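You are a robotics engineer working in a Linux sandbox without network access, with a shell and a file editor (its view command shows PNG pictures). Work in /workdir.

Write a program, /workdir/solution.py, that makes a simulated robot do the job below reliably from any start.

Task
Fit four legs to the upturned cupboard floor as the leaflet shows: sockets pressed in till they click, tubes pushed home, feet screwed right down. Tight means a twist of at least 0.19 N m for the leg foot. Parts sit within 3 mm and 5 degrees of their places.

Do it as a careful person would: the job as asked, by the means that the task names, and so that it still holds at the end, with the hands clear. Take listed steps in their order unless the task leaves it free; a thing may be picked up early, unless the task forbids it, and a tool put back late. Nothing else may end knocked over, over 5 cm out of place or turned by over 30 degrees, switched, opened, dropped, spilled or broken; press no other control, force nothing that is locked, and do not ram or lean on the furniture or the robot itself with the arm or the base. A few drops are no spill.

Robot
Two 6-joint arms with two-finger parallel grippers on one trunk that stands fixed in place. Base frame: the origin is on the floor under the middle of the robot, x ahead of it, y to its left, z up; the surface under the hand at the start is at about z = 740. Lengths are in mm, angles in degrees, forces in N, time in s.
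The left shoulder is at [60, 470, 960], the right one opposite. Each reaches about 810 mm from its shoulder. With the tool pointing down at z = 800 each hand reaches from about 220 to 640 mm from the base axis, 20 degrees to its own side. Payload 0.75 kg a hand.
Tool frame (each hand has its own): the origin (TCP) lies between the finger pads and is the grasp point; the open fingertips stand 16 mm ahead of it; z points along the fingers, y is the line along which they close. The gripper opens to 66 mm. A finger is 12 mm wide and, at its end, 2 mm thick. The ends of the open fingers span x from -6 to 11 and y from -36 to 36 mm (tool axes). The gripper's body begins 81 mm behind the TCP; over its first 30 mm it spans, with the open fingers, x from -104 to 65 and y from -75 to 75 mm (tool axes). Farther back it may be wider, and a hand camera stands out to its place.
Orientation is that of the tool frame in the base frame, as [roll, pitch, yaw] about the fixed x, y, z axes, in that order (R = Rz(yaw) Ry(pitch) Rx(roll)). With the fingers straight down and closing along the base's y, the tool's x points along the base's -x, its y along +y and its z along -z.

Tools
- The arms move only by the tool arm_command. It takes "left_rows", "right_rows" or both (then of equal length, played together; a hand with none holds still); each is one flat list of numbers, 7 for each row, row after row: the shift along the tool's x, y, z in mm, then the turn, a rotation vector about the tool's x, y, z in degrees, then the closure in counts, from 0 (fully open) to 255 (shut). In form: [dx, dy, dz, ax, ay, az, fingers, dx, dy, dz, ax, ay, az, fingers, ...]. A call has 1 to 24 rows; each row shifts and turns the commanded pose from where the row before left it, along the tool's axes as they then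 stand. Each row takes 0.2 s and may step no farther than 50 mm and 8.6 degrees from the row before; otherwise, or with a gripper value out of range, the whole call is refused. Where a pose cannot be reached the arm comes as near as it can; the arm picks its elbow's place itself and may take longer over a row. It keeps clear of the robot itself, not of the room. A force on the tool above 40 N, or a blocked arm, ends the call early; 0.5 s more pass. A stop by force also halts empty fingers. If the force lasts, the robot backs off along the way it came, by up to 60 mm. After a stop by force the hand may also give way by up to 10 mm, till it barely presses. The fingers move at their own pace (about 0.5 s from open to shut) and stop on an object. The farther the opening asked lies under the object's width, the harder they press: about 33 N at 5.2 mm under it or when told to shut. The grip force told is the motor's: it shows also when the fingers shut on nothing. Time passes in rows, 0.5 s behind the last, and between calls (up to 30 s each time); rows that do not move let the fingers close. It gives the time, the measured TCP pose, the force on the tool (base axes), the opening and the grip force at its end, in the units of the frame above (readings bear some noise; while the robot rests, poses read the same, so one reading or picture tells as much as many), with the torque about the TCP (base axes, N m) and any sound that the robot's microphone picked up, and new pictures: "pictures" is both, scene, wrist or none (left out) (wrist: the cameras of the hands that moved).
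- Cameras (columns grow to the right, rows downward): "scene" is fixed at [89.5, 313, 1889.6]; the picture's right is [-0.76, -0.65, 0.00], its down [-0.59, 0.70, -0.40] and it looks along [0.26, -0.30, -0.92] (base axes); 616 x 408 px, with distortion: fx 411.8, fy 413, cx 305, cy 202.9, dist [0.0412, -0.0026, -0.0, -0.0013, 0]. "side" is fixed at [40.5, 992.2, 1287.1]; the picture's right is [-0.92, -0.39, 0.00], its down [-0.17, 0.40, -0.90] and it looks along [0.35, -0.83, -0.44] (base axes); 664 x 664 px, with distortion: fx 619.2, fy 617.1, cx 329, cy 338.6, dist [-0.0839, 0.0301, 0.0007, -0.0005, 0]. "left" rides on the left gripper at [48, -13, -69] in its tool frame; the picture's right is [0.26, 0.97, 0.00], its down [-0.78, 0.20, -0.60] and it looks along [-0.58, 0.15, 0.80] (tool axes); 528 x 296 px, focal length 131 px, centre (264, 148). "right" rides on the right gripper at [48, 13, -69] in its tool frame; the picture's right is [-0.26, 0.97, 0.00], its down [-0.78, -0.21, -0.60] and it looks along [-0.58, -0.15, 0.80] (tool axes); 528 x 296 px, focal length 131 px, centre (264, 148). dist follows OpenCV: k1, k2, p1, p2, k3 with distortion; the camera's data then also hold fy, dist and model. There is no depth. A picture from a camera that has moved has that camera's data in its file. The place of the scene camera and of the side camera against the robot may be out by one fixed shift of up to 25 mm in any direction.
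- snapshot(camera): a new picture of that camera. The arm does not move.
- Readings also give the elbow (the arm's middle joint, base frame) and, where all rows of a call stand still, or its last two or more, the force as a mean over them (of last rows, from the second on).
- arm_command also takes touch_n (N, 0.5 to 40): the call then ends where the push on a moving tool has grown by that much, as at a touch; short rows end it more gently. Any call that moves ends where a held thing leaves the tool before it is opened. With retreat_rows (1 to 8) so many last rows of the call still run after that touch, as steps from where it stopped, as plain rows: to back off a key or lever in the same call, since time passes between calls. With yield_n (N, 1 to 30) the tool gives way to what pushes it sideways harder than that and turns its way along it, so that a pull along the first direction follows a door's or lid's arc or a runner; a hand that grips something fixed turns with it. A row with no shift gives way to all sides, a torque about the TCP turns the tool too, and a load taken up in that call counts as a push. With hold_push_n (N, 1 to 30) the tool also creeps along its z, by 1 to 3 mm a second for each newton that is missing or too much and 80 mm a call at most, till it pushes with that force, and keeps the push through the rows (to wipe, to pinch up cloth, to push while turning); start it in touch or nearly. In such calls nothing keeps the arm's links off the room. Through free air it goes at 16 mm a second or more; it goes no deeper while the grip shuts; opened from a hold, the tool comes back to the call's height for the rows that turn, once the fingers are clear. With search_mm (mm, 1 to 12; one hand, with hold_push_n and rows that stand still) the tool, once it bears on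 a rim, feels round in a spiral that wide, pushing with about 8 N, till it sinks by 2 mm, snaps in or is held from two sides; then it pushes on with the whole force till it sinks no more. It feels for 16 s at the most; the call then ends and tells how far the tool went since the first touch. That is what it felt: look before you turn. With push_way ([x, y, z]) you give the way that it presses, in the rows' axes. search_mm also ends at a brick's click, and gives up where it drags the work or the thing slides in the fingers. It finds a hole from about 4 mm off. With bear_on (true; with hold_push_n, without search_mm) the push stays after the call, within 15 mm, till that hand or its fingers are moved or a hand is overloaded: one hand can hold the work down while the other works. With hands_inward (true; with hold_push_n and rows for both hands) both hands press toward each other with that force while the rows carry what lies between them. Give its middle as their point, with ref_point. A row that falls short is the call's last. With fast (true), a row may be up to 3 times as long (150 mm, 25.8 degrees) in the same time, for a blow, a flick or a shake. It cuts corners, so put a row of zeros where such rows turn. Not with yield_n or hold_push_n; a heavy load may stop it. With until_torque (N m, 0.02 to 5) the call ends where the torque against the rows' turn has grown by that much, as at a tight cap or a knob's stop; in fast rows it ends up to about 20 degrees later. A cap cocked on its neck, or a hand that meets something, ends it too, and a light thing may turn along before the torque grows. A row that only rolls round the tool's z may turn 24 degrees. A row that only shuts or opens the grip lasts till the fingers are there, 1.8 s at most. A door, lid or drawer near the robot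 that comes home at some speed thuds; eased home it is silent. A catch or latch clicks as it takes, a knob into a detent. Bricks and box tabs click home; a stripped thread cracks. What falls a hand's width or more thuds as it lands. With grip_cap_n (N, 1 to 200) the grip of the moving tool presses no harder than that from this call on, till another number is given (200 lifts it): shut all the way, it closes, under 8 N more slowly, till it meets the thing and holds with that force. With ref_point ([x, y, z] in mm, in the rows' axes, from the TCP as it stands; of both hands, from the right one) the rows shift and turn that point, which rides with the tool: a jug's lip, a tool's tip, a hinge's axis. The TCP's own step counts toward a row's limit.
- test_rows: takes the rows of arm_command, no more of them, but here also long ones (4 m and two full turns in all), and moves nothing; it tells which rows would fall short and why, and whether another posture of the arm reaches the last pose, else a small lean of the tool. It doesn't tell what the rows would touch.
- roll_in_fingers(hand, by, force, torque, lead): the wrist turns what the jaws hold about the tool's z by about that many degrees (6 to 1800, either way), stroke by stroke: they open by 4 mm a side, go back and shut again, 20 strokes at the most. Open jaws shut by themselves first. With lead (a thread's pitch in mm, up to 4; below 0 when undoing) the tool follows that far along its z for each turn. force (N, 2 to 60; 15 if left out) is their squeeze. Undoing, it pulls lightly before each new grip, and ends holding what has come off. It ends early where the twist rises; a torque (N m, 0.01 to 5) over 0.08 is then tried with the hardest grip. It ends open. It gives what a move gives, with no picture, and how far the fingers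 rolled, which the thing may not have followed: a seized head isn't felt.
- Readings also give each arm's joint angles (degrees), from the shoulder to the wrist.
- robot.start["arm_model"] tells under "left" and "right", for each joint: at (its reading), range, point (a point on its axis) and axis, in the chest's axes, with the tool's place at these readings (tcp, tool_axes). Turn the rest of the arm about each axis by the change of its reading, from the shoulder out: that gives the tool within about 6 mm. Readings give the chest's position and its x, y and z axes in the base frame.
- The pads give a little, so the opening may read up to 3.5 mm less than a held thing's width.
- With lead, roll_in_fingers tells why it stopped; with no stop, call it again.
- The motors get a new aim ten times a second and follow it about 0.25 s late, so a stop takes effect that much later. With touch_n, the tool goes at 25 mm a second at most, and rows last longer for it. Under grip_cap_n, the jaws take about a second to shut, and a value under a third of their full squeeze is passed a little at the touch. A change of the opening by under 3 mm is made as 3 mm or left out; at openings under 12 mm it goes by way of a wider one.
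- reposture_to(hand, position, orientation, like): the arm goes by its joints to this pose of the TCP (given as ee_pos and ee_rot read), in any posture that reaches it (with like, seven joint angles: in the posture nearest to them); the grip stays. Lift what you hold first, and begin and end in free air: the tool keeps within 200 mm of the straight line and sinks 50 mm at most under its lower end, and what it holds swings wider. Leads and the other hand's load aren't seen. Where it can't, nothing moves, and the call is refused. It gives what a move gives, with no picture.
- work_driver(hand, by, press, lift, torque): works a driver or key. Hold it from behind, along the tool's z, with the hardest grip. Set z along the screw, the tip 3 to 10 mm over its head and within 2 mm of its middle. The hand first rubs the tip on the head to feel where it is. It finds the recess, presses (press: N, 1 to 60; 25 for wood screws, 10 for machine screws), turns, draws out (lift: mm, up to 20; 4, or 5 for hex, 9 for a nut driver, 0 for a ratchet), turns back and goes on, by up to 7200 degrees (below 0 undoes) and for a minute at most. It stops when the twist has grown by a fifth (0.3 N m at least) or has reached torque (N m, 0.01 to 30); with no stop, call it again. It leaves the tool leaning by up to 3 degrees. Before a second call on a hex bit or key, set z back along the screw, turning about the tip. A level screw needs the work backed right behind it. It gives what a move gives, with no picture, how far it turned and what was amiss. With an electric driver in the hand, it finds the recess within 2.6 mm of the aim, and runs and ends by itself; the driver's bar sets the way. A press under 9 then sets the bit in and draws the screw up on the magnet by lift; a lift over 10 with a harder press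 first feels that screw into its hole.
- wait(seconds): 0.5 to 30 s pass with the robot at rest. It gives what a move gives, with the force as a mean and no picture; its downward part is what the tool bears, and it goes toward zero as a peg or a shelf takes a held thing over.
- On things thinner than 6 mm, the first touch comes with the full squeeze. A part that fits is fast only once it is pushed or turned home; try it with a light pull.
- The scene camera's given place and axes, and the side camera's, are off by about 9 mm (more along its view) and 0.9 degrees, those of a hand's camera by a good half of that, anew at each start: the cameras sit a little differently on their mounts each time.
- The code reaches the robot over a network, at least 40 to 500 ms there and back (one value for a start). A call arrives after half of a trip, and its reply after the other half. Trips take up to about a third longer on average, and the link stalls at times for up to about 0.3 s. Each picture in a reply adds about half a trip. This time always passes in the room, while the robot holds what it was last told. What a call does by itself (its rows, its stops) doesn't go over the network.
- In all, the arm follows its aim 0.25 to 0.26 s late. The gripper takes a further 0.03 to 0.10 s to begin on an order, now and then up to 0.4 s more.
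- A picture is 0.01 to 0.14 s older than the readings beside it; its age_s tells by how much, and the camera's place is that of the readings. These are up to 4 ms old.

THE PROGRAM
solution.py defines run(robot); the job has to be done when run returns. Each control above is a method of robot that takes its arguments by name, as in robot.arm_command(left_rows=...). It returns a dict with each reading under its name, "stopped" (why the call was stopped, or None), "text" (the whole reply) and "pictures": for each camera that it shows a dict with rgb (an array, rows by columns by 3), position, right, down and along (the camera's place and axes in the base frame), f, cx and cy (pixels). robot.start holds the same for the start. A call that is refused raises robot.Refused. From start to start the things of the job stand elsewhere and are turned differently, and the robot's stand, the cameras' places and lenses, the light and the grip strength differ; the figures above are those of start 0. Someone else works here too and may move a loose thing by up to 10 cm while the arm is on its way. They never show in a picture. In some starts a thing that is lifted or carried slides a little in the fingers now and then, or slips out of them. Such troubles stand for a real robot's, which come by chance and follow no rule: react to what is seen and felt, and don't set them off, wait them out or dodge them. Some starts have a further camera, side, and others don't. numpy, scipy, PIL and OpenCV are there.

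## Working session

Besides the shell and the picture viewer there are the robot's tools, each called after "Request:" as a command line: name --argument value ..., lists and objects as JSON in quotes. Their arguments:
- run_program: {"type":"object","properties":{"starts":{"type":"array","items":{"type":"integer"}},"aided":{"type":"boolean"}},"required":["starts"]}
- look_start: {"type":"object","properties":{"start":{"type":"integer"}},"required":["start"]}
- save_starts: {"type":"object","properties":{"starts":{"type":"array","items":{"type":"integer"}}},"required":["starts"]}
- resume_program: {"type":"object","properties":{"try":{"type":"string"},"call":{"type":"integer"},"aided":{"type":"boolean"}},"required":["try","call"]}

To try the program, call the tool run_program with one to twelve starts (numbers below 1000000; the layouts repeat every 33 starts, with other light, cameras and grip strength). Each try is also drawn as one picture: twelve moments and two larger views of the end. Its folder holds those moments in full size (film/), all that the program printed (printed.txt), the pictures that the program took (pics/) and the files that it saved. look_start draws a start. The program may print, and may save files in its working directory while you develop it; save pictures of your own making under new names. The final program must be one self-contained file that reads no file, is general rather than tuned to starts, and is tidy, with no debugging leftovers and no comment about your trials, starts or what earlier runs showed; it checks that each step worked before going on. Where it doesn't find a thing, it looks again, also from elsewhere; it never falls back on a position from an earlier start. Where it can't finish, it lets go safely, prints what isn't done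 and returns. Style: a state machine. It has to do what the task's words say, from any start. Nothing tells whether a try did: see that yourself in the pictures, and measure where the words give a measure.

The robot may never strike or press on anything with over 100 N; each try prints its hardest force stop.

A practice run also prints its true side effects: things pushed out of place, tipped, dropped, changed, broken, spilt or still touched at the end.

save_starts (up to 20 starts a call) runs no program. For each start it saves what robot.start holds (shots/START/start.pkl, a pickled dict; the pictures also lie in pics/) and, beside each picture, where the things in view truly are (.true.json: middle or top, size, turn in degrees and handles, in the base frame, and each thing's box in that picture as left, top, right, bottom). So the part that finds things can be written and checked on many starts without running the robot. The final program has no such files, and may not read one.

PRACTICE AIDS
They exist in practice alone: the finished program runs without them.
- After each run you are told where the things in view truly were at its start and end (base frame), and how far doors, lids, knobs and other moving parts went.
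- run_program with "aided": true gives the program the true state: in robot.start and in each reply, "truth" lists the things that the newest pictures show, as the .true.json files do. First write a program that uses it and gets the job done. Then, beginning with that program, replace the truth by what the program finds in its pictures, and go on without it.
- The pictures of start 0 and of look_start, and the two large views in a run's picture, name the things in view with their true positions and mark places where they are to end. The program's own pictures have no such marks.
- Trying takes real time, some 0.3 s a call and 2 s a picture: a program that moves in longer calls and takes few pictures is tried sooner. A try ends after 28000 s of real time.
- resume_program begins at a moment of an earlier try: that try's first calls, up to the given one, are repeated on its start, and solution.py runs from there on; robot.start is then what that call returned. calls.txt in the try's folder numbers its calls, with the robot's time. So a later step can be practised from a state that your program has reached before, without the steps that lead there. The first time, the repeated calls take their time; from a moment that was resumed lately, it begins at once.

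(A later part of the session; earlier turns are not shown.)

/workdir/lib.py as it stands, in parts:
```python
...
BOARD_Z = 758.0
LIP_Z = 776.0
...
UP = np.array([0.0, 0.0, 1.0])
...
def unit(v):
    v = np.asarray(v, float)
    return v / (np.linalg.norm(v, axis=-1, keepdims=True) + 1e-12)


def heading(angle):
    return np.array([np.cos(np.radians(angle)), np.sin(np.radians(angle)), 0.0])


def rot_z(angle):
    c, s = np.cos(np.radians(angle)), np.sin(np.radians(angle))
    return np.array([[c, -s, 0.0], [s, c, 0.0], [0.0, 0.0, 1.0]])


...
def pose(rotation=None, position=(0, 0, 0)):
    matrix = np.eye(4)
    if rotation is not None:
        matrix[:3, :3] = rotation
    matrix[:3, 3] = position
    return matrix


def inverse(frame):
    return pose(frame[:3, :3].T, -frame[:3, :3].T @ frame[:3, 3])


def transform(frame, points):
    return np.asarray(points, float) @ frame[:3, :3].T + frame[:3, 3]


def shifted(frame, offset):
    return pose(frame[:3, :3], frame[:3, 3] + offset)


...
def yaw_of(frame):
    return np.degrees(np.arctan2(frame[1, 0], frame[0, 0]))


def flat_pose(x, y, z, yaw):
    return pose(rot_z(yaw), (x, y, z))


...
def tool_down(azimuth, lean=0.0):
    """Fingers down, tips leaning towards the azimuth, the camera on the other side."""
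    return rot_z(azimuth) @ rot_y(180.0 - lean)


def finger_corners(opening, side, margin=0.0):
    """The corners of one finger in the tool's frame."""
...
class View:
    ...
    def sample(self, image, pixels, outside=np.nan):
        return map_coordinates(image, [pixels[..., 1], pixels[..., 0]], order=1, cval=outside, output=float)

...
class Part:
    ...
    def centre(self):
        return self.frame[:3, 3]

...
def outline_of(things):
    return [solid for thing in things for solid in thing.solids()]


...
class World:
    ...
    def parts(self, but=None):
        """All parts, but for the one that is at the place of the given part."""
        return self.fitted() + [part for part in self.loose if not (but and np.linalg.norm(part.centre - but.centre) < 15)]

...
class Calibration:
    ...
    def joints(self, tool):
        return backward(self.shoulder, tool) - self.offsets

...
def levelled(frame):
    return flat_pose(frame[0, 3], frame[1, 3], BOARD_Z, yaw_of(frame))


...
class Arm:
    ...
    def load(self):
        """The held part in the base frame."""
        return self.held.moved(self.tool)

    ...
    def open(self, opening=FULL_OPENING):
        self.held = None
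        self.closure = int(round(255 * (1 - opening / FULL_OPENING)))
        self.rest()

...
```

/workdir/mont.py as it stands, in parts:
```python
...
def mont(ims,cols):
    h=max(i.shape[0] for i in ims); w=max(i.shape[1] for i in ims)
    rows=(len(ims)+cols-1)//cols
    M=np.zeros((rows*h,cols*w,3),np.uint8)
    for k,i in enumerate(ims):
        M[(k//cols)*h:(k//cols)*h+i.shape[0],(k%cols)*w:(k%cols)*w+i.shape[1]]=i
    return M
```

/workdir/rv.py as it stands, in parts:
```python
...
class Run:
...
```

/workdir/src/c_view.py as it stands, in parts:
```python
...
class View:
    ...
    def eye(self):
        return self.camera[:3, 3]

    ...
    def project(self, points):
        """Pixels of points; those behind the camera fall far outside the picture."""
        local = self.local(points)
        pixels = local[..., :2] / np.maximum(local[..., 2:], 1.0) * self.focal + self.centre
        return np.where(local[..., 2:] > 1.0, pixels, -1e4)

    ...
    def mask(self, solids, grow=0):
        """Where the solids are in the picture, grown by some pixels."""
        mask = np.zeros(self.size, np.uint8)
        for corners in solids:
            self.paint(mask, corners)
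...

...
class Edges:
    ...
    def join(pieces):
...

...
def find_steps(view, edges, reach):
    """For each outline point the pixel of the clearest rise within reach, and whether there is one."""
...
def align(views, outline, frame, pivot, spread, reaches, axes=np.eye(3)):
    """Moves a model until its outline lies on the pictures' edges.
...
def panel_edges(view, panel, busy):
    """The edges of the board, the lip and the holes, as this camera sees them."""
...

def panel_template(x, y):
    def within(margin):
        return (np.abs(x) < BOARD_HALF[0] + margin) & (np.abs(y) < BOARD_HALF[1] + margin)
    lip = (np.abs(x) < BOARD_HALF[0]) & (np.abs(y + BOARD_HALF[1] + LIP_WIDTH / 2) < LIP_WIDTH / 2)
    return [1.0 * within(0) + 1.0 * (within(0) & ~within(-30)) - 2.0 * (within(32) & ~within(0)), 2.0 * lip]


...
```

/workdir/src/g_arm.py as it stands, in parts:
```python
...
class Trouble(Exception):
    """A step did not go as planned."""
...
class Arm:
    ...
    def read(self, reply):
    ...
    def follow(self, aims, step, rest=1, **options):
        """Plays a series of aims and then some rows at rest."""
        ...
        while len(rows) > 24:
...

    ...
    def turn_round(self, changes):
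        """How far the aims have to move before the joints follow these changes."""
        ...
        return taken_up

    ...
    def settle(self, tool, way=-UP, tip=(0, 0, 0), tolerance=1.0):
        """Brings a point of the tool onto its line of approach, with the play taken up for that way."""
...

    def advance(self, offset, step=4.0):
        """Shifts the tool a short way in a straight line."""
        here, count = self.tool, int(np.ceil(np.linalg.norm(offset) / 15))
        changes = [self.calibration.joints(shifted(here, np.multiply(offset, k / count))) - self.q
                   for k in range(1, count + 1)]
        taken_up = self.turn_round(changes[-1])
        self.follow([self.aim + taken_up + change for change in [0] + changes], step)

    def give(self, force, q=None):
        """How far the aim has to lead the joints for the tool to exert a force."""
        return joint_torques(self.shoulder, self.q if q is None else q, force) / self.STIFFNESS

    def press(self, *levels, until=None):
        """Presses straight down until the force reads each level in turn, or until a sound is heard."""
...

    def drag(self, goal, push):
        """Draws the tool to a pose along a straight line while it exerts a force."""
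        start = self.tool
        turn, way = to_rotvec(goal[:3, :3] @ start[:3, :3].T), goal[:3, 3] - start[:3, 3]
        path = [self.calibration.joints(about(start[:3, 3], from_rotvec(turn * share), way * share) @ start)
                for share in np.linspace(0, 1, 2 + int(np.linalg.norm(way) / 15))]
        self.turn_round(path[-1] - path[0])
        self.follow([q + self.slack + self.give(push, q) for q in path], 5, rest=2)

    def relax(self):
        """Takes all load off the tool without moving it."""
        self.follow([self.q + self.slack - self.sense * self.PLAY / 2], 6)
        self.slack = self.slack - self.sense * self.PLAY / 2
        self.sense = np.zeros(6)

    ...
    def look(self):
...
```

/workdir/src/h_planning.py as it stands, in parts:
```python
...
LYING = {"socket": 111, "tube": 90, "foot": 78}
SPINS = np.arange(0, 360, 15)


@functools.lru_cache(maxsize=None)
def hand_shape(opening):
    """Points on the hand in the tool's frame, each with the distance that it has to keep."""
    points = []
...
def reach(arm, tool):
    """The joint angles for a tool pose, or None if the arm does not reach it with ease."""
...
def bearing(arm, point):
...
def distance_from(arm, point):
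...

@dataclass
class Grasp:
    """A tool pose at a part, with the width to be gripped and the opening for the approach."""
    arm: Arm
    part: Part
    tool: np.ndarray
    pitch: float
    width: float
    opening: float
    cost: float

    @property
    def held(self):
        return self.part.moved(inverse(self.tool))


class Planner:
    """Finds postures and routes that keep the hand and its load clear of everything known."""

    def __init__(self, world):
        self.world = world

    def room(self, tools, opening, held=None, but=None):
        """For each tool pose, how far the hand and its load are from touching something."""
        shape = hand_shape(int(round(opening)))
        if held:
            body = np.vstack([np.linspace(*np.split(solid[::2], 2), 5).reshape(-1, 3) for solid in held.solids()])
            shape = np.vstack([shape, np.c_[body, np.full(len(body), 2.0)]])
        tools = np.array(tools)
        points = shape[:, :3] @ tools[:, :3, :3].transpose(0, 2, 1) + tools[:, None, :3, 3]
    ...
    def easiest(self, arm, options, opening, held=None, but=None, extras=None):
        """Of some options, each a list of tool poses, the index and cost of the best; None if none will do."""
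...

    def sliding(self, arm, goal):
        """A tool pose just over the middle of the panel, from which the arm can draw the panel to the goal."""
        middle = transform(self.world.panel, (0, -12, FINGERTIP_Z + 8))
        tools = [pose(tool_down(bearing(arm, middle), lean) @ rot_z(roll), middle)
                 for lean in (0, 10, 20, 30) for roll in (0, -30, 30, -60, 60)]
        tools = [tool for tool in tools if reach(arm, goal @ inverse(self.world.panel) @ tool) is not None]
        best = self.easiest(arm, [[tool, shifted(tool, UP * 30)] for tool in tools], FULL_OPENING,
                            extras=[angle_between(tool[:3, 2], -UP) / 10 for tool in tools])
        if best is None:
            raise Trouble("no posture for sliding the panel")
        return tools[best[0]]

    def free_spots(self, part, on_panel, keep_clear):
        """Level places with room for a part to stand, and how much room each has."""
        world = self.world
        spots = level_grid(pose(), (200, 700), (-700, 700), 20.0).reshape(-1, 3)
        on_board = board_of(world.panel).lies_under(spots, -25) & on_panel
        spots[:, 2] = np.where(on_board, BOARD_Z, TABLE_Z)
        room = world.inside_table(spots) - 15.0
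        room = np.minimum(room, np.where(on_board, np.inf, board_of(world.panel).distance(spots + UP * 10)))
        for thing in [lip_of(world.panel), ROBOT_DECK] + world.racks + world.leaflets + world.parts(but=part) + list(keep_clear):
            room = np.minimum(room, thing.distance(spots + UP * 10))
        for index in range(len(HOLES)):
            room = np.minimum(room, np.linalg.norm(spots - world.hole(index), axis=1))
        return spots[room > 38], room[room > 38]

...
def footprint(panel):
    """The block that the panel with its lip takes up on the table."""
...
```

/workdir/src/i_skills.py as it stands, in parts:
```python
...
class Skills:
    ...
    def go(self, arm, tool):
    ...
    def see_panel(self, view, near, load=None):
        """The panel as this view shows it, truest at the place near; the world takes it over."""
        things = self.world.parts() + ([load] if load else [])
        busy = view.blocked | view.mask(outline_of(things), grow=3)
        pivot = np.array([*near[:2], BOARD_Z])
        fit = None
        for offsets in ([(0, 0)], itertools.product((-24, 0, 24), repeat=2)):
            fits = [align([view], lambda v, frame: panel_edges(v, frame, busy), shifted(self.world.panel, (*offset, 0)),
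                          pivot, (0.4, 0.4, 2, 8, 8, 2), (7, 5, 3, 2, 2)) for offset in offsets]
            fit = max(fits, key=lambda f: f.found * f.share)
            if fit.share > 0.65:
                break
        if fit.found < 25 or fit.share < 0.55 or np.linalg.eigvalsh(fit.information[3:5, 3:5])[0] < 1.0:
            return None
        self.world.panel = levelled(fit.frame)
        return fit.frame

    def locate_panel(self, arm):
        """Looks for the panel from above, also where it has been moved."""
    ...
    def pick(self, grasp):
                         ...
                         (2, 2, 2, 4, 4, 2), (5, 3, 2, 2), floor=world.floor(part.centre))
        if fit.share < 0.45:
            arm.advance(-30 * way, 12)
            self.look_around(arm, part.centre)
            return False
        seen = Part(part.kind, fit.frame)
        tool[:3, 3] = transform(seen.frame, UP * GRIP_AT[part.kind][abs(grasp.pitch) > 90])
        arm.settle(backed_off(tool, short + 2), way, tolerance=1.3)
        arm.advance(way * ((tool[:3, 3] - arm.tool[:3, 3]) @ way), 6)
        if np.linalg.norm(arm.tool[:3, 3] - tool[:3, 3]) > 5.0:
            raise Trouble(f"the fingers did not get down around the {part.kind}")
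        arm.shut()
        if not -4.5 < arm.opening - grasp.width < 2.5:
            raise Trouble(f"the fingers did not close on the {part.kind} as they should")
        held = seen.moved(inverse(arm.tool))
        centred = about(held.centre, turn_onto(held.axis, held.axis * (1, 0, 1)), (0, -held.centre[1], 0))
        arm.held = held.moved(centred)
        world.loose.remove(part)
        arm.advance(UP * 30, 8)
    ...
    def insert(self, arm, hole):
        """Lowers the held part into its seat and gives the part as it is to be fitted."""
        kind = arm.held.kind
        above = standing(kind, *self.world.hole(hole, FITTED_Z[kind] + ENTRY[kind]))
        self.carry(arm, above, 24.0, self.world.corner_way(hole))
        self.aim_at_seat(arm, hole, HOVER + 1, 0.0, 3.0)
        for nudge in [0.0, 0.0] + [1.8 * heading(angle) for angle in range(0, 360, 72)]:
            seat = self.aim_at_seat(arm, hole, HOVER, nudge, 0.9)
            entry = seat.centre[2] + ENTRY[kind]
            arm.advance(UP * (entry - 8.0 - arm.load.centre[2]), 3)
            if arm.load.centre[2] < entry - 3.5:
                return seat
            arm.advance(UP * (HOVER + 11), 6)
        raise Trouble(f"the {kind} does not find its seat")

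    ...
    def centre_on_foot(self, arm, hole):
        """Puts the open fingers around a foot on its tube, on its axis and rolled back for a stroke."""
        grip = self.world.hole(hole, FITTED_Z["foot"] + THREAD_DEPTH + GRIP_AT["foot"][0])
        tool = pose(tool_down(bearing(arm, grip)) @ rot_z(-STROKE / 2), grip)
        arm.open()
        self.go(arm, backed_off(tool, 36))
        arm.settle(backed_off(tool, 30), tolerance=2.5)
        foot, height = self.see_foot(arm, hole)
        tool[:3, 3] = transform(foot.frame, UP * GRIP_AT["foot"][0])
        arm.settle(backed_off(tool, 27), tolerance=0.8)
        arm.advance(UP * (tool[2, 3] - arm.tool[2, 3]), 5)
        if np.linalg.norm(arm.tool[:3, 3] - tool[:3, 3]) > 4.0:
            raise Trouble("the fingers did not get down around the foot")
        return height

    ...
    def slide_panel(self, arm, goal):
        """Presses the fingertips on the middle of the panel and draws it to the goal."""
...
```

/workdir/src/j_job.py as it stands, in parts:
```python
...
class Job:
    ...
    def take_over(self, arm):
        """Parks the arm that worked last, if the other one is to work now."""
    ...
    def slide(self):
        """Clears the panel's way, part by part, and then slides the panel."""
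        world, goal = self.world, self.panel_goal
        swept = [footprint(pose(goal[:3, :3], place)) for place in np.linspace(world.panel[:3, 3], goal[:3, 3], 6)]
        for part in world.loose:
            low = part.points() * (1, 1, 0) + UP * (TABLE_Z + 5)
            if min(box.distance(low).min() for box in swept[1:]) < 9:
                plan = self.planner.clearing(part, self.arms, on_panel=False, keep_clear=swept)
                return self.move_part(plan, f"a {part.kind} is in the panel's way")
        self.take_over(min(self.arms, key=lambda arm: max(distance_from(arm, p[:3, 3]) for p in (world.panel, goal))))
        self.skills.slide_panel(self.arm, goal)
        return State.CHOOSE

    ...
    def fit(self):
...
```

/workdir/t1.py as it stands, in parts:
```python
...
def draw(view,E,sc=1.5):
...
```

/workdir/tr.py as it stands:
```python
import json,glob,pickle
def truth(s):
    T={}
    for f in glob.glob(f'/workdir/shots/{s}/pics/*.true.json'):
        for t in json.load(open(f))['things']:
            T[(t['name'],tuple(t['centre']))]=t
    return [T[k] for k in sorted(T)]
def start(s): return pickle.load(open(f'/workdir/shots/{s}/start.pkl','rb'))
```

View /workdir/v/a.png

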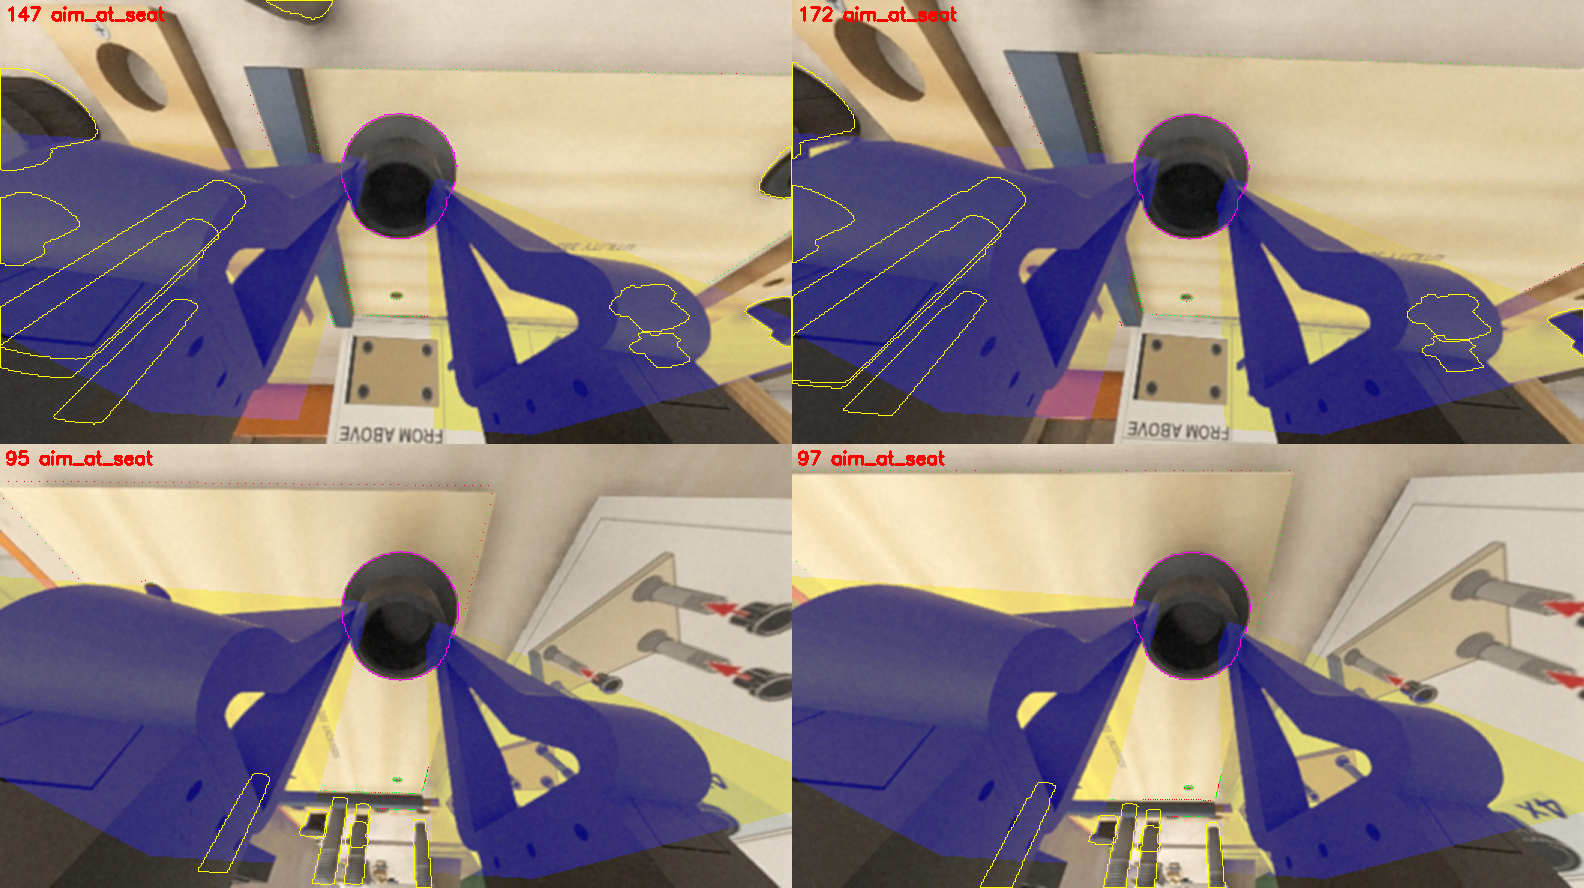

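```bash
cd /workdir && cat sim.py | head -120; python3 - <<'E'
import pickle
d=pickle.load(open('/workdir/runs/028_start26/dev.pkl','rb'))
l=[l for l in d['looks'] if l['call']==172][0]
for t in l['truth'][:3]: print(t)
E
```

```text
"""Planner dry run: the skills teleport things, but plan all routes and postures."""
from tr import *
from t1 import *
import lib, sys, multiprocessing as mp
class Fake:
    class Refused(Exception): pass
    def __init__(s, st): s.start = start(st)
def travel(self, route): self.q = np.array(route[-1]); self.aim = self.q.copy()
Arm.travel = travel; Arm.anchor = lambda s: None
def _open(s, o=66.): s.held = None; s.opening = o; s.closure = 0
Arm.open = _open
def put(arm, tool): arm.q = arm.calibration.joints(tool)
class Dry(Skills):
    log = []
    def pick(s, g):
        a = g.arm; a.open(g.opening); s.go(a, backed_off(g.tool, 55))
        part = min(s.world.loose, key=lambda p: np.linalg.norm(p.centre - g.part.centre)); s.world.loose.remove(part)
        a.held = g.held; a.opening = g.width; a.closure = 255; put(a, shifted(g.tool, UP * 30)); s.log.append('%s%s%s' % (a.side[0].upper(), part.kind[0], '(%d)' % g.pitch if g.pitch else '')); return True
    def set_down(s, a, target, opening):
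        s.carry(a, target, 28.); put(a, backed_off(shifted(a.tool, -UP * 28), 45)); s.world.loose.append(target); a.open(opening); s.log[-1] += '>' + ('t' if target.tilt > 1 else '')
    def _fit(s, a, hole):
        k = a.held.kind; s.carry(a, standing(k, *s.world.hole(hole, FITTED_Z[k] + ENTRY[k])), 24., s.world.corner_way(hole))
        ang = angle_between(a.tool[:3, 0], s.world.corner_way(hole))
        put(a, shifted(a.tool, UP * (45 - 24 - ENTRY[k] + (4 if k == 'foot' else 0)))); a.open(); s.world.legs[hole].append(k); s.log[-1] += '%d' % hole + ('!%d' % ang if ang > 70 else '')
    fit_socket = fit_tube = start_foot = _fit
    def screw_down(s, a, hole):
        grip = s.world.hole(hole, FITTED_Z['foot'] + 12 + 15.5); tool = pose(tool_down(bearing(a, grip)) @ rot_z(-STROKE / 2), grip)
        if reach(a, backed_off(tool, 36)) is None: s.log[-1] += 'NOREACH'
        s.go(a, backed_off(tool, 36)); s.world.tight.add(hole)
    def locate_panel(s, a): s.look_at(a, s.world.panel[:3, 3], 230.)
    def slide_panel(s, a, goal):
        tool = s.planner.sliding(a, goal); a.open(); s.go(a, shifted(tool, UP * 30)); put(a, shifted(goal @ inverse(s.world.panel) @ tool, UP * 40))
        s.world.panel = goal; s.log.append('slide%s%s' % (a.side[0].upper(), (goal - s.home)[:2, 3].round().astype(int).tolist()))
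    def look_at(s, arm, point, distance=200., aside=0.):
        arm.look = lambda: None; return super().look_at(arm, point, distance, aside)
def world_of(st, rng, front=-183):
    T = truth(st); c = [t for t in T if 'panel' in t['name']][0]['centre']; P = flat_pose(c[0], c[1] + 11, 758, 0)
    W = World(P, transform(P, [(front, -654, -18), (500, -654, -18), (500, 638, -18), (front, 638, -18)]))
    W.racks = [Box(shifted(P, (9, y, -2)), (*-RACK_HALF, -16), (*RACK_HALF, 0)) for y in (270, -295)]
    W.leaflets = pickle.load(open('maps.pkl', 'rb'))[st].leaflets
    for t in T:
        k = t['name'].split()[-1]
        if k in KINDS and all(np.hypot(*(p.centre - t['centre'])[:2]) > 10 for p in W.loose):
            W.loose.append(resting(k, 30, rng.uniform(0, 360), np.array([*t['centre'][:2], 740.])) if t['tilt'] > 10 else standing(k, *t['centre'][:2], np.mean(t['foot_top_z'])))
    return W
def one(st, change=None):
    rng = np.random.default_rng(st); job = Job(Fake(st)); W = job.world = world_of(st, rng); job.home = W.panel; job.skills = Dry(W); job.skills.log = []; job.skills.home = W.panel; job.planner = job.skills.planner
    if change: change(W, rng)
    for a in job.arms: park(a)
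    state = State.CHOOSE; t0 = time.time(); n = len(W.loose)
    while state not in (State.DONE, State.RECOVER) and job.steps < 110: state = job.step(state)
    return '%2d %s n%d %.0fs %s %s' % (st, job.home[:2, 3].astype(int), n, time.time() - t0, ' '.join(job.skills.log), 'OK' if len(W.tight) == 4 and state is State.DONE else 'FAIL %s' % job.troubles)
if __name__ == '__main__':
    with mp.Pool(2) as p:
        for r in p.imap(one, [int(a) for a in sys.argv[1:]] or range(33)): print(r, flush=True)
{'name': 'leg tube', 'centre': [346.0, -27.0, 800.0], 'size': [34.0, 34.0, 120.0], 'yaw': -168.0, 'tilt': 0, 'foot_top_z': [740.0, 860.0]}
{'name': 'leg tube', 'centre': [475.0, -130.0, 800.0], 'size': [34.0, 34.0, 120.0], 'yaw': -90.0, 'tilt': 0, 'foot_top_z': [740.0, 860.0]}
{'name': 'leg tube', 'centre': [518.0, -179.0, 800.0], 'size': [34.0, 34.0, 120.0], 'yaw': 172.0, 'tilt': 0, 'foot_top_z': [740.0, 860.0]}
```

```bash
cd /workdir && python3 - <<'E'
import re
def sub(path, old, new, count=1):
    s=open(path).read(); assert old in s, (path, old[:60]); open(path,'w').write(s.replace(old,new,count))
def between(path, a, b, new):
    s=open(path).read(); i=s.index(a); j=s.index(b,i) if b else len(s); open(path,'w').write(s[:i]+new+s[j:])
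open('ed.py','w').write('''def sub(path, old, new, count=1):
    path='/workdir/src/'+path; s=open(path).read(); assert old in s, (path, old[:60]); open(path,'w').write(s.replace(old,new,count))
def between(path, a, b, new):
    path='/workdir/src/'+path; s=open(path).read(); i=s.index(a); j=s.index(b,i+1) if b else len(s); open(path,'w').write(s[:i]+new+s[j:])
''')
E
python3 - <<'E'
import sys; sys.path.insert(0,'/workdir')
from ed import *
between('h_planning.py','    def sliding(self','    def free_spots(','''    def pushing(self, arm, goal):
        """The best push with the shut fingers on an edge that moves the panel towards the goal, or None."""
        panel = self.world.panel
        wanted = transform(inverse(panel), goal[:3, 3])
        axis = int(abs(wanted[1]) > abs(wanted[0]))
        ahead = np.eye(3)[axis] * np.sign(wanted[axis])
        across, distance = np.cross(UP, ahead), abs(wanted[axis])
        slant = np.clip(wanted @ across / distance, -0.15, 0.15)
        block = footprint(panel)
        depth = abs((block.low if wanted[axis] > 0 else block.high)[axis] - CENTRE_OF_WEIGHT[axis])
        steer = np.clip(np.radians(yaw_of(panel) - yaw_of(goal)) * TURNING_AREA / distance, -25, 25)
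        pushes = []
        for aside, lean, roll in itertools.product((0, 20, -20, 40, -40, 60, -60), range(0, 43, 6), (0, 25, -25, 60, -60)):
            edge = transform(panel, CENTRE_OF_WEIGHT - ahead * depth + across * (steer + aside - slant * depth))
            edge[2] = LIP_Z if ahead[1] > 0 else BOARD_Z
            length = min(distance, np.radians(4) * TURNING_AREA / max(abs(aside), 1))
            tool, slope = against_edge(tool_down(bearing(arm, edge), lean) @ rot_z(roll), edge, panel[:3, :3] @ ahead)
            cost = abs(aside) / 8 + lean / 15 + abs(roll) / 40
            push = Push(arm, tool, panel[:3, :3] @ (ahead + across * slant) * length, slope, cost)
            if reach(arm, push.end) is not None:
                pushes.append(push)
        best = self.easiest(arm, [[push.start, shifted(push.start, UP * 35)] for push in pushes], PUSH_OPENING,
                            extras=[push.cost for push in pushes])
        return best and replace(pushes[best[0]], cost=best[1])

''')
sub('h_planning.py','''class Planner:
''','''@dataclass
class Push:
    """A tool pose at the panel's edge, the way to push it, and the slope of the fingers' side there."""
    arm: Arm
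    tool: np.ndarray
    way: np.ndarray
    slope: float
    cost: float

    @property
    def start(self):
        return shifted(self.tool, -9 * unit(self.way))

    @property
    def end(self):
        return shifted(self.tool, self.way)


def against_edge(rotation, edge, ahead):
    """The pose in which the fingers reach below a point of an edge and touch it, and their side's slope."""
    tips, roots = np.concatenate([finger_corners(PUSH_OPENING, side).reshape(2, 4, 3) for side in (-1, 1)], 1) @ rotation.T
    sides = unit(roots - tips)
    touching = tips + sides * ((tips[:, 2].min() + PUSH_DEPTH - tips[:, 2]) / sides[:, 2])[:, None]
    first = np.argmax(touching @ ahead)
    return pose(rotation, edge - touching[first]), np.degrees(np.arctan2(sides[first] @ ahead, sides[first, 2]))


class Planner:
''')
sub('h_planning.py','''SPINS = np.arange(0, 360, 15)
''','''SPINS = np.arange(0, 360, 15)

# A push that passes the panel's centre of weight turns it by its length times the miss over this area.
CENTRE_OF_WEIGHT, TURNING_AREA = np.array([0.0, -18.0, 0.0]), 45000.0
PUSH_OPENING, PUSH_DEPTH = 3.0, 10.0
''')
between('g_arm.py','    def drag(self','    def relax(','''    def drag(self, goal, force):
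        """Draws the tool to a place in stages, each of which makes up for the last, while it exerts a force."""
        start = self.tool[:3, 3]
        length = np.linalg.norm(goal - start)
        for done in [*np.arange(18, length - 10, 30), length, length]:
            offset = start + unit(goal - start) * done - self.tool[:3, 3]
            if np.linalg.norm(offset) > 2.0:
                self.advance(offset, 5, force)
                force = 0 * force

''')
between('g_arm.py','    def advance(self','    def give(','''    def advance(self, offset, step=4.0, force=(0, 0, 0)):
        """Shifts the tool a short way in a straight line, on which it builds up a force."""
        here, count = self.tool, int(np.ceil(np.linalg.norm(offset) / 15))
        changes = [self.calibration.joints(shifted(here, np.multiply(offset, k / count))) - self.q
                   + self.give(force) * k / count for k in range(1, count + 1)]
        taken_up = self.turn_round(changes[-1])
        self.follow([self.aim + taken_up + change for change in [0] + changes], step)

    def advance_to(self, point, way, step, tolerance=2.5):
        """Advances along a way until the tool is level with a point; gives by how much it misses the point."""
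        for _ in range(3):
            rest = (point - self.tool[:3, 3]) @ way
            if rest > tolerance:
                self.advance(way * rest, step)
        return np.linalg.norm(point - self.tool[:3, 3])

    def stir(self, angle):
        """Swings the wrist in a spiral, out to an angle and back."""
        turns = np.linspace(0, 1, 23)[1:]
        radii = angle * np.interp(turns, (0, 0.1, 0.55, 0.85, 1), (0, 0.5, 1, 1, 0))
        swings = [(0, 0, 0, *heading(1100 * turn)[:2] * radius, 0) for turn, radius in zip(turns, radii)]
        self.follow(self.aim + np.array(swings), 12, rest=2)

''')
between('i_skills.py','    def slide_panel(',None,'''    def slide_panel(self, push):
        """Puts the shut fingers behind an edge of the panel and pushes it."""
        arm, world, before = push.arm, self.world, self.world.panel
        arm.open(PUSH_OPENING)
        self.go(arm, shifted(push.start, UP * 35))
        arm.settle(shifted(push.start, UP * 18), tolerance=2.0)
        if arm.advance_to(push.start[:3, 3], -UP, 4) > 7.0:
            raise Trouble("the fingers did not get down behind the panel")
        riding_up = np.tan(np.radians(max(0.0, push.slope - 20)))
        arm.drag(push.end[:3, 3], 7.0 * (unit(push.way) - UP * riding_up))
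        world.panel = shifted(before, push.way)
        arm.relax()
        arm.advance(UP * 35 - unit(push.way) * 8, 10)
        self.locate_panel(arm)
        if (world.panel - before)[:3, 3] @ unit(push.way) < 0.5 * np.linalg.norm(push.way) - 4:
            raise Trouble("the panel does not slide")
''')
sub('j_job.py','''        self.take_over(min(self.arms, key=lambda arm: max(distance_from(arm, p[:3, 3]) for p in (world.panel, goal))))
        self.skills.slide_panel(self.arm, goal)
''','''        self.skills.locate_panel(self.arm)
        pushes = [push for arm in self.arms if (push := self.planner.pushing(arm, goal))]
        if not pushes:
            raise Trouble("no posture for sliding the panel")
        push = min(pushes, key=lambda option: option.cost + (option.arm is not self.arm))
        self.take_over(push.arm)
        self.skills.slide_panel(push)
''')
sub('i_skills.py','''        arm.advance(way * ((tool[:3, 3] - arm.tool[:3, 3]) @ way), 6)
        if np.linalg.norm(arm.tool[:3, 3] - tool[:3, 3]) > 5.0:
''','''        if arm.advance_to(tool[:3, 3], way, 6) > 5.0:
''')
sub('i_skills.py','''        arm.advance(UP * (tool[2, 3] - arm.tool[2, 3]), 5)
        if np.linalg.norm(arm.tool[:3, 3] - tool[:3, 3]) > 4.0:
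''','''        if arm.advance_to(tool[:3, 3], -UP, 5) > 4.0:
''')
sub('i_skills.py','''            arm.advance(UP * (entry - 8.0 - arm.load.centre[2]), 3)
''','''            arm.advance(UP * (entry - 8.0 - arm.load.centre[2]), 3)
            if arm.load.centre[2] > entry - 3.5:
                arm.press(7)
                arm.stir(1.1)
''')
between('i_skills.py','''        fit = None
        for offsets in''','    def locate_panel','''        for offsets in ([(0, 0)], itertools.product((-24, 0, 24), repeat=2)):
            fits = [align([view], lambda v, frame: panel_edges(v, frame, busy), shifted(self.world.panel, (*offset, 0)),
                          pivot, (0.4, 0.4, 2, 8, 8, 2), (7, 5, 3, 2, 2)) for offset in offsets]
            frame = max(fits, key=lambda fit: fit.found * fit.share).frame
            if panel_support(view, frame, busy) > 0.5:
                self.world.panel = levelled(frame)
                return frame
        return None

''')
sub('c_view.py','''def panel_template(''','''def panel_support(view, panel, busy):
    """The share of the panel's edges that a view confirms, across the direction in which it is least."""
    edges = panel_edges(view, panel, busy)
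    pixels = view.project(edges.points)
    steps, found = find_steps(view, edges, 2)
    found &= np.linalg.norm(steps - pixels, axis=1) < 1.2
    slopes = [np.sum((view.project(edges.points + way) - pixels) * edges.normals, 1) for way in panel[:3, :2].T]
    across = np.argmax(np.abs(slopes), axis=0)
    return min(found[across == k].sum() / (np.sum(across == k) + 4) for k in (0, 1))


def panel_template(''')
E
cat > /workdir/t9.py <<'E'
from rv import *
import sys
for name in sys.argv[1:]:
    R=Run(name)
    for l in R.looks:
        if l['tag'] not in ('aim_at_seat','look_at','see_foot'): continue
        job,arm,v=R.look(l['call']); w=job.world
        pan=[t for t in (l['truth'] or []) if 'panel' in t['name']]
        if not pan: continue
        busy=v.blocked|v.mask(outline_of(w.parts()+([arm.load] if arm.held else [])),grow=3)
        true=flat_pose(pan[0]['centre'][0],pan[0]['centre'][1]+11,758,pan[0]['yaw']+90)
        out=[]
        for P in (true,shifted(true,(-60,0,0)),shifted(true,(0,60,0))):
            f=align([v],lambda v_,fr:panel_edges(v_,fr,busy),P,np.array([*arm.tool[:2,3],758]),(0.4,0.4,2,8,8,2),(7,5,3,2,2))
            out.append('%5.1f %5.1f sh %.2f sup %.2f'%(*(f.frame-true)[:2,3],f.share,panel_support(v,f.frame,busy)))
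        print(name,l['call'],l['tag'],' | '.join(out))
E
cd /workdir && ./build.sh lib && python3 t9.py 028_start13 028_start26 028_start9 | awk '{print}' | cut -c1-150 | awk 'NR%2==0' | head -90
```

```text
028_start13 59 look_at   5.9   5.2 sh 0.94 sup 0.88 | -51.3   4.7 sh 0.59 sup 0.03 |   5.5  64.2 sh 0.35 sup 0.10
028_start13 63 look_at   5.3   3.0 sh 0.97 sup 0.92 | -39.8   2.4 sh 0.62 sup 0.33 |   5.3  53.7 sh 0.40 sup 0.07
028_start13 71 look_at   5.2   3.8 sh 1.00 sup 0.94 | -56.3   0.6 sh 0.66 sup 0.45 |   6.9  51.7 sh 0.37 sup 0.05
028_start13 79 look_at   0.6   2.3 sh 0.97 sup 0.94 | -57.8   3.1 sh 0.57 sup 0.61 |   2.5  56.5 sh 0.45 sup 0.12
028_start13 83 look_at   4.9   8.0 sh 0.95 sup 0.82 | -60.0   0.0 sh 0.00 sup 0.00 |   5.5  56.7 sh 0.72 sup 0.06
028_start13 105 look_at   2.9   3.0 sh 0.98 sup 0.96 | -54.4   2.5 sh 0.59 sup 0.37 |   2.1  52.4 sh 0.45 sup 0.12
028_start13 121 aim_at_seat   5.8   4.3 sh 0.93 sup 0.89 | -46.5   3.6 sh 0.52 sup 0.04 |   6.0  35.9 sh 0.51 sup 0.27
028_start13 147 aim_at_seat   5.2   4.6 sh 0.91 sup 0.90 | -62.3   3.6 sh 0.53 sup 0.04 |   1.5  61.9 sh 0.40 sup 0.26
028_start13 156 look_at   3.3   3.2 sh 1.00 sup 0.96 | -56.6   2.8 sh 0.71 sup 0.55 |   3.0  53.2 sh 0.52 sup 0.22
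028_start13 181 look_at   2.7   2.4 sh 0.99 sup 0.96 | -55.1   2.2 sh 0.65 sup 0.49 |   2.1  52.2 sh 0.50 sup 0.19
028_start13 203 aim_at_seat   5.3   4.5 sh 0.94 sup 0.89 | -46.8   3.7 sh 0.51 sup 0.04 |   6.5  13.5 sh 0.57 sup 0.40
028_start13 230 aim_at_seat   4.9   4.2 sh 0.93 sup 0.90 | -51.7   3.4 sh 0.50 sup 0.03 |   3.9  17.8 sh 0.57 sup 0.46
028_start13 256 aim_at_seat   4.9   4.2 sh 0.94 sup 0.91 | -62.6   3.3 sh 0.54 sup 0.05 |   1.0  61.6 sh 0.39 sup 0.28
028_start26 59 look_at  -0.1  -1.6 sh 0.94 sup 0.92 | -40.5  -1.3 sh 0.62 sup 0.53 |   0.1  48.4 sh 0.65 sup 0.37
028_start26 63 look_at   1.1  -2.5 sh 0.95 sup 0.95 | -42.8  -1.9 sh 0.65 sup 0.46 |   1.6  59.1 sh 0.39 sup 0.06
028_start26 67 look_at   4.2  -6.2 sh 0.90 sup 0.33 | -60.0   0.0 sh 0.00 sup 0.00 |   2.5  65.5 sh 0.29 sup 0.17
028_start26 78 look_at  -1.0  -0.9 sh 0.90 sup 0.82 | -55.8  -0.4 sh 0.76 sup 0.74 |  -1.3  48.6 sh 0.37 sup 0.12
028_start26 97 aim_at_seat   1.4  -3.1 sh 0.94 sup 0.84 | -41.6  -2.8 sh 0.56 sup 0.31 |  -1.3  58.4 sh 0.40 sup 0.20
028_start26 120 aim_at_seat   1.9  -2.0 sh 0.88 sup 0.81 | -44.8  -2.8 sh 0.43 sup 0.32 |   1.9  58.4 sh 0.62 sup 0.28
028_start26 149 aim_at_seat   2.3  -1.8 sh 0.95 sup 0.83 | -53.7  -1.6 sh 0.52 sup 0.46 |   2.4  57.8 sh 0.41 sup 0.10
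028_start26 164 aim_at_seat   2.3  -1.8 sh 0.92 sup 0.87 | -47.9  -2.1 sh 0.51 sup 0.28 |   2.3  57.3 sh 0.40 sup 0.09
028_start26 177 aim_at_seat   2.1  -2.0 sh 0.92 sup 0.81 | -51.3  -1.1 sh 0.46 sup 0.30 |   2.2  58.4 sh 0.39 sup 0.07
028_start26 209 look_at  -1.6  -1.3 sh 0.98 sup 0.95 | -57.7  -3.1 sh 0.79 sup 0.77 |  -1.5  45.9 sh 0.77 sup 0.51
028_start26 233 look_at   0.1  -2.7 sh 0.88 sup 0.90 | -47.4  -2.5 sh 0.43 sup 0.43 |   0.3  46.8 sh 0.62 sup 0.48
028_start26 269 look_at   0.8  -0.5 sh 0.90 sup 0.65 | -61.0   0.2 sh 0.71 sup 0.56 |   0.6  48.7 sh 0.40 sup 0.38
028_start26 297 look_at   0.9  -0.5 sh 0.89 sup 0.62 | -63.3  -0.0 sh 0.75 sup 0.54 |   1.9  50.2 sh 0.46 sup 0.41
028_start9 57 look_at  -7.4  -6.8 sh 0.93 sup 0.86 | -63.6  -6.4 sh 0.62 sup 0.32 |  -6.6  55.9 sh 0.42 sup 0.16
028_start9 61 look_at  -6.7  -6.5 sh 0.89 sup 0.76 | -50.1  -3.7 sh 0.47 sup 0.44 |  -5.8  54.4 sh 0.42 sup 0.08
028_start9 73 look_at  -8.8  -7.4 sh 0.99 sup 0.95 | -65.4  -6.4 sh 0.99 sup 0.55 |  -8.1  72.2 sh 0.44 sup 0.07
028_start9 77 look_at  -7.7  -7.8 sh 0.99 sup 0.95 | -50.0  -6.3 sh 0.57 sup 0.46 |  -7.5  41.5 sh 0.49 sup 0.17
028_start9 85 look_at  -8.2  -8.1 sh 0.98 sup 0.94 | -62.4 -11.2 sh 0.51 sup 0.43 |  -7.7  53.1 sh 0.50 sup 0.14
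028_start9 112 aim_at_seat  -7.4  -7.9 sh 1.00 sup 0.84 | -66.1  -8.1 sh 0.83 sup 0.51 |  -9.0  57.7 sh 0.37 sup 0.11
028_start9 136 look_at  -7.1  -7.6 sh 0.95 sup 0.84 | -65.2 -10.9 sh 0.61 sup 0.54 |  -6.3  58.9 sh 0.59 sup 0.12
028_start9 160 aim_at_seat  -6.8  -7.6 sh 0.99 sup 0.87 | -66.1  -8.1 sh 0.84 sup 0.50 |  -6.4  57.0 sh 0.35 sup 0.11
028_start9 202 aim_at_seat  -7.4  -6.9 sh 0.95 sup 0.91 | -54.6  -2.4 sh 0.34 sup 0.27 |  -9.0   7.2 sh 0.62 sup 0.51
028_start9 229 aim_at_seat  -7.8  -7.0 sh 0.96 sup 0.92 | -59.2  -1.0 sh 0.33 sup 0.11 |  -7.3  11.6 sh 0.60 sup 0.67
028_start9 238 aim_at_seat  -7.3  -6.9 sh 0.97 sup 0.93 | -53.2  -6.4 sh 0.63 sup 0.23 |  -8.2  13.4 sh 0.56 sup 0.45
028_start9 251 aim_at_seat  -7.0  -7.0 sh 0.98 sup 0.89 | -52.6  -6.6 sh 0.64 sup 0.30 |  -8.6  17.4 sh 0.62 sup 0.62
028_start9 267 aim_at_seat  -7.1  -7.1 sh 0.97 sup 0.93 | -52.4  -6.7 sh 0.62 sup 0.22 |  -8.4  15.4 sh 0.51 sup 0.54
028_start9 283 look_at  -7.2  -8.1 sh 1.00 sup 0.95 | -61.5 -12.2 sh 0.62 sup 0.59 |  -6.6  58.9 sh 0.51 sup 0.05
028_start9 327 look_at  -7.8  -8.0 sh 1.00 sup 0.97 | -64.2 -11.9 sh 0.63 sup 0.57 |  -7.0  57.5 sh 0.42 sup 0.08
028_start9 348 aim_at_seat  -7.8  -7.4 sh 0.98 sup 0.95 | -53.7  -7.0 sh 0.58 sup 0.26 |  -8.3   7.8 sh 0.66 sup 0.60
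028_start9 373 look_at  -8.0  -8.2 sh 0.98 sup 0.94 | -58.6  -8.6 sh 0.56 sup 0.49 |  -7.7  56.6 sh 0.52 sup 0.14
```

```bash
cd /workdir && cat > t9.py <<'E'
from rv import *
import sys
def sup(view,panel,busy,d=2.5):
    edges = panel_edges(view, panel, busy)
    pixels = view.project(edges.points)
    if len(pixels)<3: return [0]*4
    rise=np.zeros(len(pixels))
    for k,im in enumerate(view.channels):
        c=edges.channel==k
        rise[c]=(view.sample(im,pixels+d*edges.normals)-view.sample(im,pixels-d*edges.normals))[c]
    rise=np.nan_to_num(rise)
    slopes = [np.sum((view.project(edges.points + way) - pixels) * edges.normals, 1) for way in panel[:3, :2].T]
    across = np.argmax(np.abs(slopes), axis=0)
    return [x for k in (0,1) for x in ((np.percentile(rise[across==k],30) if (across==k).any() else 0),(across==k).sum())]
rows=[]
for name in sys.argv[1:]:
    R=Run(name)
    for l in R.looks:
        if l['tag'] not in ('aim_at_seat','look_at','see_foot'): continue
        job,arm,v=R.look(l['call']); w=job.world
        pan=[t for t in (l['truth'] or []) if 'panel' in t['name']]
        if not pan: continue
        busy=v.blocked|v.mask(outline_of(w.parts()+([arm.load] if arm.held else [])),grow=3)
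        true=flat_pose(pan[0]['centre'][0],pan[0]['centre'][1]+11,758,pan[0]['yaw']+90)
        out=[]
        for P in (true,shifted(true,(-60,0,0)),shifted(true,(60,0,0)),shifted(true,(0,60,0)),shifted(true,(0,-60,0))):
            f=align([v],lambda v_,fr:panel_edges(v_,fr,busy),P,np.array([*arm.tool[:2,3],758]),(0.4,0.4,2,8,8,2),(7,5,3,2,2))
            s=sup(v,f.frame,busy); ok=np.linalg.norm((f.frame-true)[:2,3])<16
            rows.append((ok,min(s[0],s[2]),min(s[1],s[3]),f.share,name,l['call'],l['tag'],s))
for ok in (True,False):
    r=sorted([x for x in rows if x[0]==ok and x[2]>=8],key=lambda x:x[1]*(1 if ok else -1))
    print(ok,len(r),np.percentile([x[1] for x in r],[1,5,25,50,75,95,99]))
    for x in r[:12]: print('   %.3f n%d sh %.2f'%x[1:4],x[4:7],np.round(x[7],2))
print([x[4:7] for x in rows if x[0] and x[2]<8])
E
OMP_NUM_THREADS=1 python3 t9.py 028_start13 028_start26 028_start9 028_start0 | cut -c1-250
```

```text
True 150 [-0.12 -0.08  0.21  0.26  0.31  0.35  0.37]
   -0.347 n118 sh 0.96 ('028_start0', 372, 'look_at') [ -0.35 173.     0.41 118.  ]
   -0.118 n88 sh 0.68 ('028_start0', 316, 'look_at') [  0.35 178.    -0.12  88.  ]
   -0.116 n89 sh 0.66 ('028_start0', 322, 'look_at') [  0.37 175.    -0.12  89.  ]
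   -0.102 n88 sh 0.69 ('028_start0', 376, 'look_at') [  0.38 178.    -0.1   88.  ]
   -0.101 n97 sh 0.67 ('028_start0', 336, 'look_at') [  0.38 160.    -0.1   97.  ]
   -0.091 n89 sh 0.67 ('028_start0', 343, 'look_at') [  0.36 179.    -0.09  89.  ]
   -0.091 n94 sh 0.70 ('028_start0', 349, 'look_at') [  0.37 173.    -0.09  94.  ]
   -0.084 n90 sh 0.70 ('028_start0', 295, 'look_at') [  0.37 179.    -0.08  90.  ]
   -0.077 n92 sh 0.75 ('028_start0', 400, 'look_at') [  0.42 168.    -0.08  92.  ]
   -0.074 n90 sh 0.69 ('028_start0', 370, 'look_at') [  0.36 178.    -0.07  90.  ]
   -0.072 n88 sh 0.65 ('028_start0', 320, 'look_at') [  0.42 155.    -0.07  88.  ]
   -0.057 n108 sh 0.53 ('028_start0', 309, 'look_at') [ -0.06 165.     0.26 108.  ]
False 558 [-0.34 -0.13 -0.04 -0.01  0.01  0.05  0.14]
   0.219 n61 sh 0.67 ('028_start26', 95, 'aim_at_seat') [ 0.22 67.    0.53 61.  ]
   0.197 n58 sh 0.79 ('028_start26', 209, 'look_at') [  0.2  58.    0.2 104. ]
   0.193 n88 sh 0.75 ('028_start26', 211, 'look_at') [ 0.19 88.    0.21 99.  ]
   0.191 n111 sh 0.74 ('028_start26', 76, 'look_at') [  0.19 119.     0.4  111.  ]
   0.149 n160 sh 0.84 ('028_start9', 75, 'look_at') [  0.15 169.     0.31 160.  ]
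   0.144 n75 sh 0.56 ('028_start13', 71, 'look_at') [ 0.14 75.    0.19 81.  ]
   0.137 n128 sh 0.71 ('028_start9', 73, 'look_at') [  0.14 128.     0.33 134.  ]
   0.122 n155 sh 0.78 ('028_start9', 59, 'look_at') [  0.14 155.     0.12 190.  ]
   0.121 n59 sh 0.66 ('028_start9', 208, 'look_at') [  0.12 118.     0.21  59.  ]
   0.111 n45 sh 0.40 ('028_start26', 97, 'aim_at_seat') [ 0.32 45.    0.11 61.  ]
   0.104 n88 sh 0.61 ('028_start13', 77, 'look_at') [ 0.1  95.    0.21 88.  ]
   0.095 n62 sh 0.66 ('028_start13', 71, 'look_at') [ 0.1  62.    0.56 67.  ]
[('028_start26', 67, 'look_at')]
```

```bash
cd /workdir && cat >> t9.py <<'E'
ims=[]
for name,call,off in [('028_start0',372,(0,0,0)),('028_start0',316,(0,0,0)),('028_start26',95,(60,0,0)),('028_start26',209,(60,0,0)),('028_start26',76,(60,0,0)),('028_start9',75,(60,0,0))]:
    R=Run(name); job,arm,v=R.look(call); w=job.world; l=v.info
    pan=[t for t in (l['truth'] or []) if 'panel' in t['name']]
    busy=v.blocked|v.mask(outline_of(w.parts()+([arm.load] if arm.held else [])),grow=3)
    true=flat_pose(pan[0]['centre'][0],pan[0]['centre'][1]+11,758,pan[0]['yaw']+90)
    best=None
    for o in ([off] if off==(0,0,0) else [(-60,0,0),(60,0,0),(0,60,0),(0,-60,0)]):
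        f=align([v],lambda v_,fr:panel_edges(v_,fr,busy),shifted(true,o),np.array([*arm.tool[:2,3],758]),(0.4,0.4,2,8,8,2),(7,5,3,2,2))
        s=sup(v,f.frame,busy); k=min(s[0],s[2])
        if best is None or k>best[0]: best=(k,f,o)
    print(name,call,pan[0]['centre'],pan[0]['yaw'],best[2],(best[1].frame-true)[:3,3],best[0])
    ims.append(draw(v,panel_edges(v,best[1].frame,busy),1.5))
cv2.imwrite('v/a.png',mont(ims,2))
E
OMP_NUM_THREADS=1 python3 t9.py 028_start13 | tail -6
```

```text
028_start0 372 [410.0, 68.0, 758.0] -90.0 (0, 0, 0) [ 4.83  1.12 -1.27] -0.3469375172070573
028_start0 316 [412.0, 68.0, 758.0] -90.0 (0, 0, 0) [-5.52 -2.93 10.17] -0.1176715826216919
028_start26 95 [510.0, 159.0, 758.0] -90.0 (0, 60, 0) [-0.21 18.26  4.05] 0.2192992176436033
028_start26 209 [510.0, 159.0, 758.0] -90.0 (-60, 0, 0) [-57.73  -3.05  15.56] 0.1971863436367112
028_start26 76 [510.0, 159.0, 758.0] -90.0 (-60, 0, 0) [-60.34  -4.32  12.64] 0.19088865543013456
028_start9 75 [510.0, 9.0, 758.0] -90.0 (60, 0, 0) [57.48 -8.11  0.01] 0.1488766553927883
```

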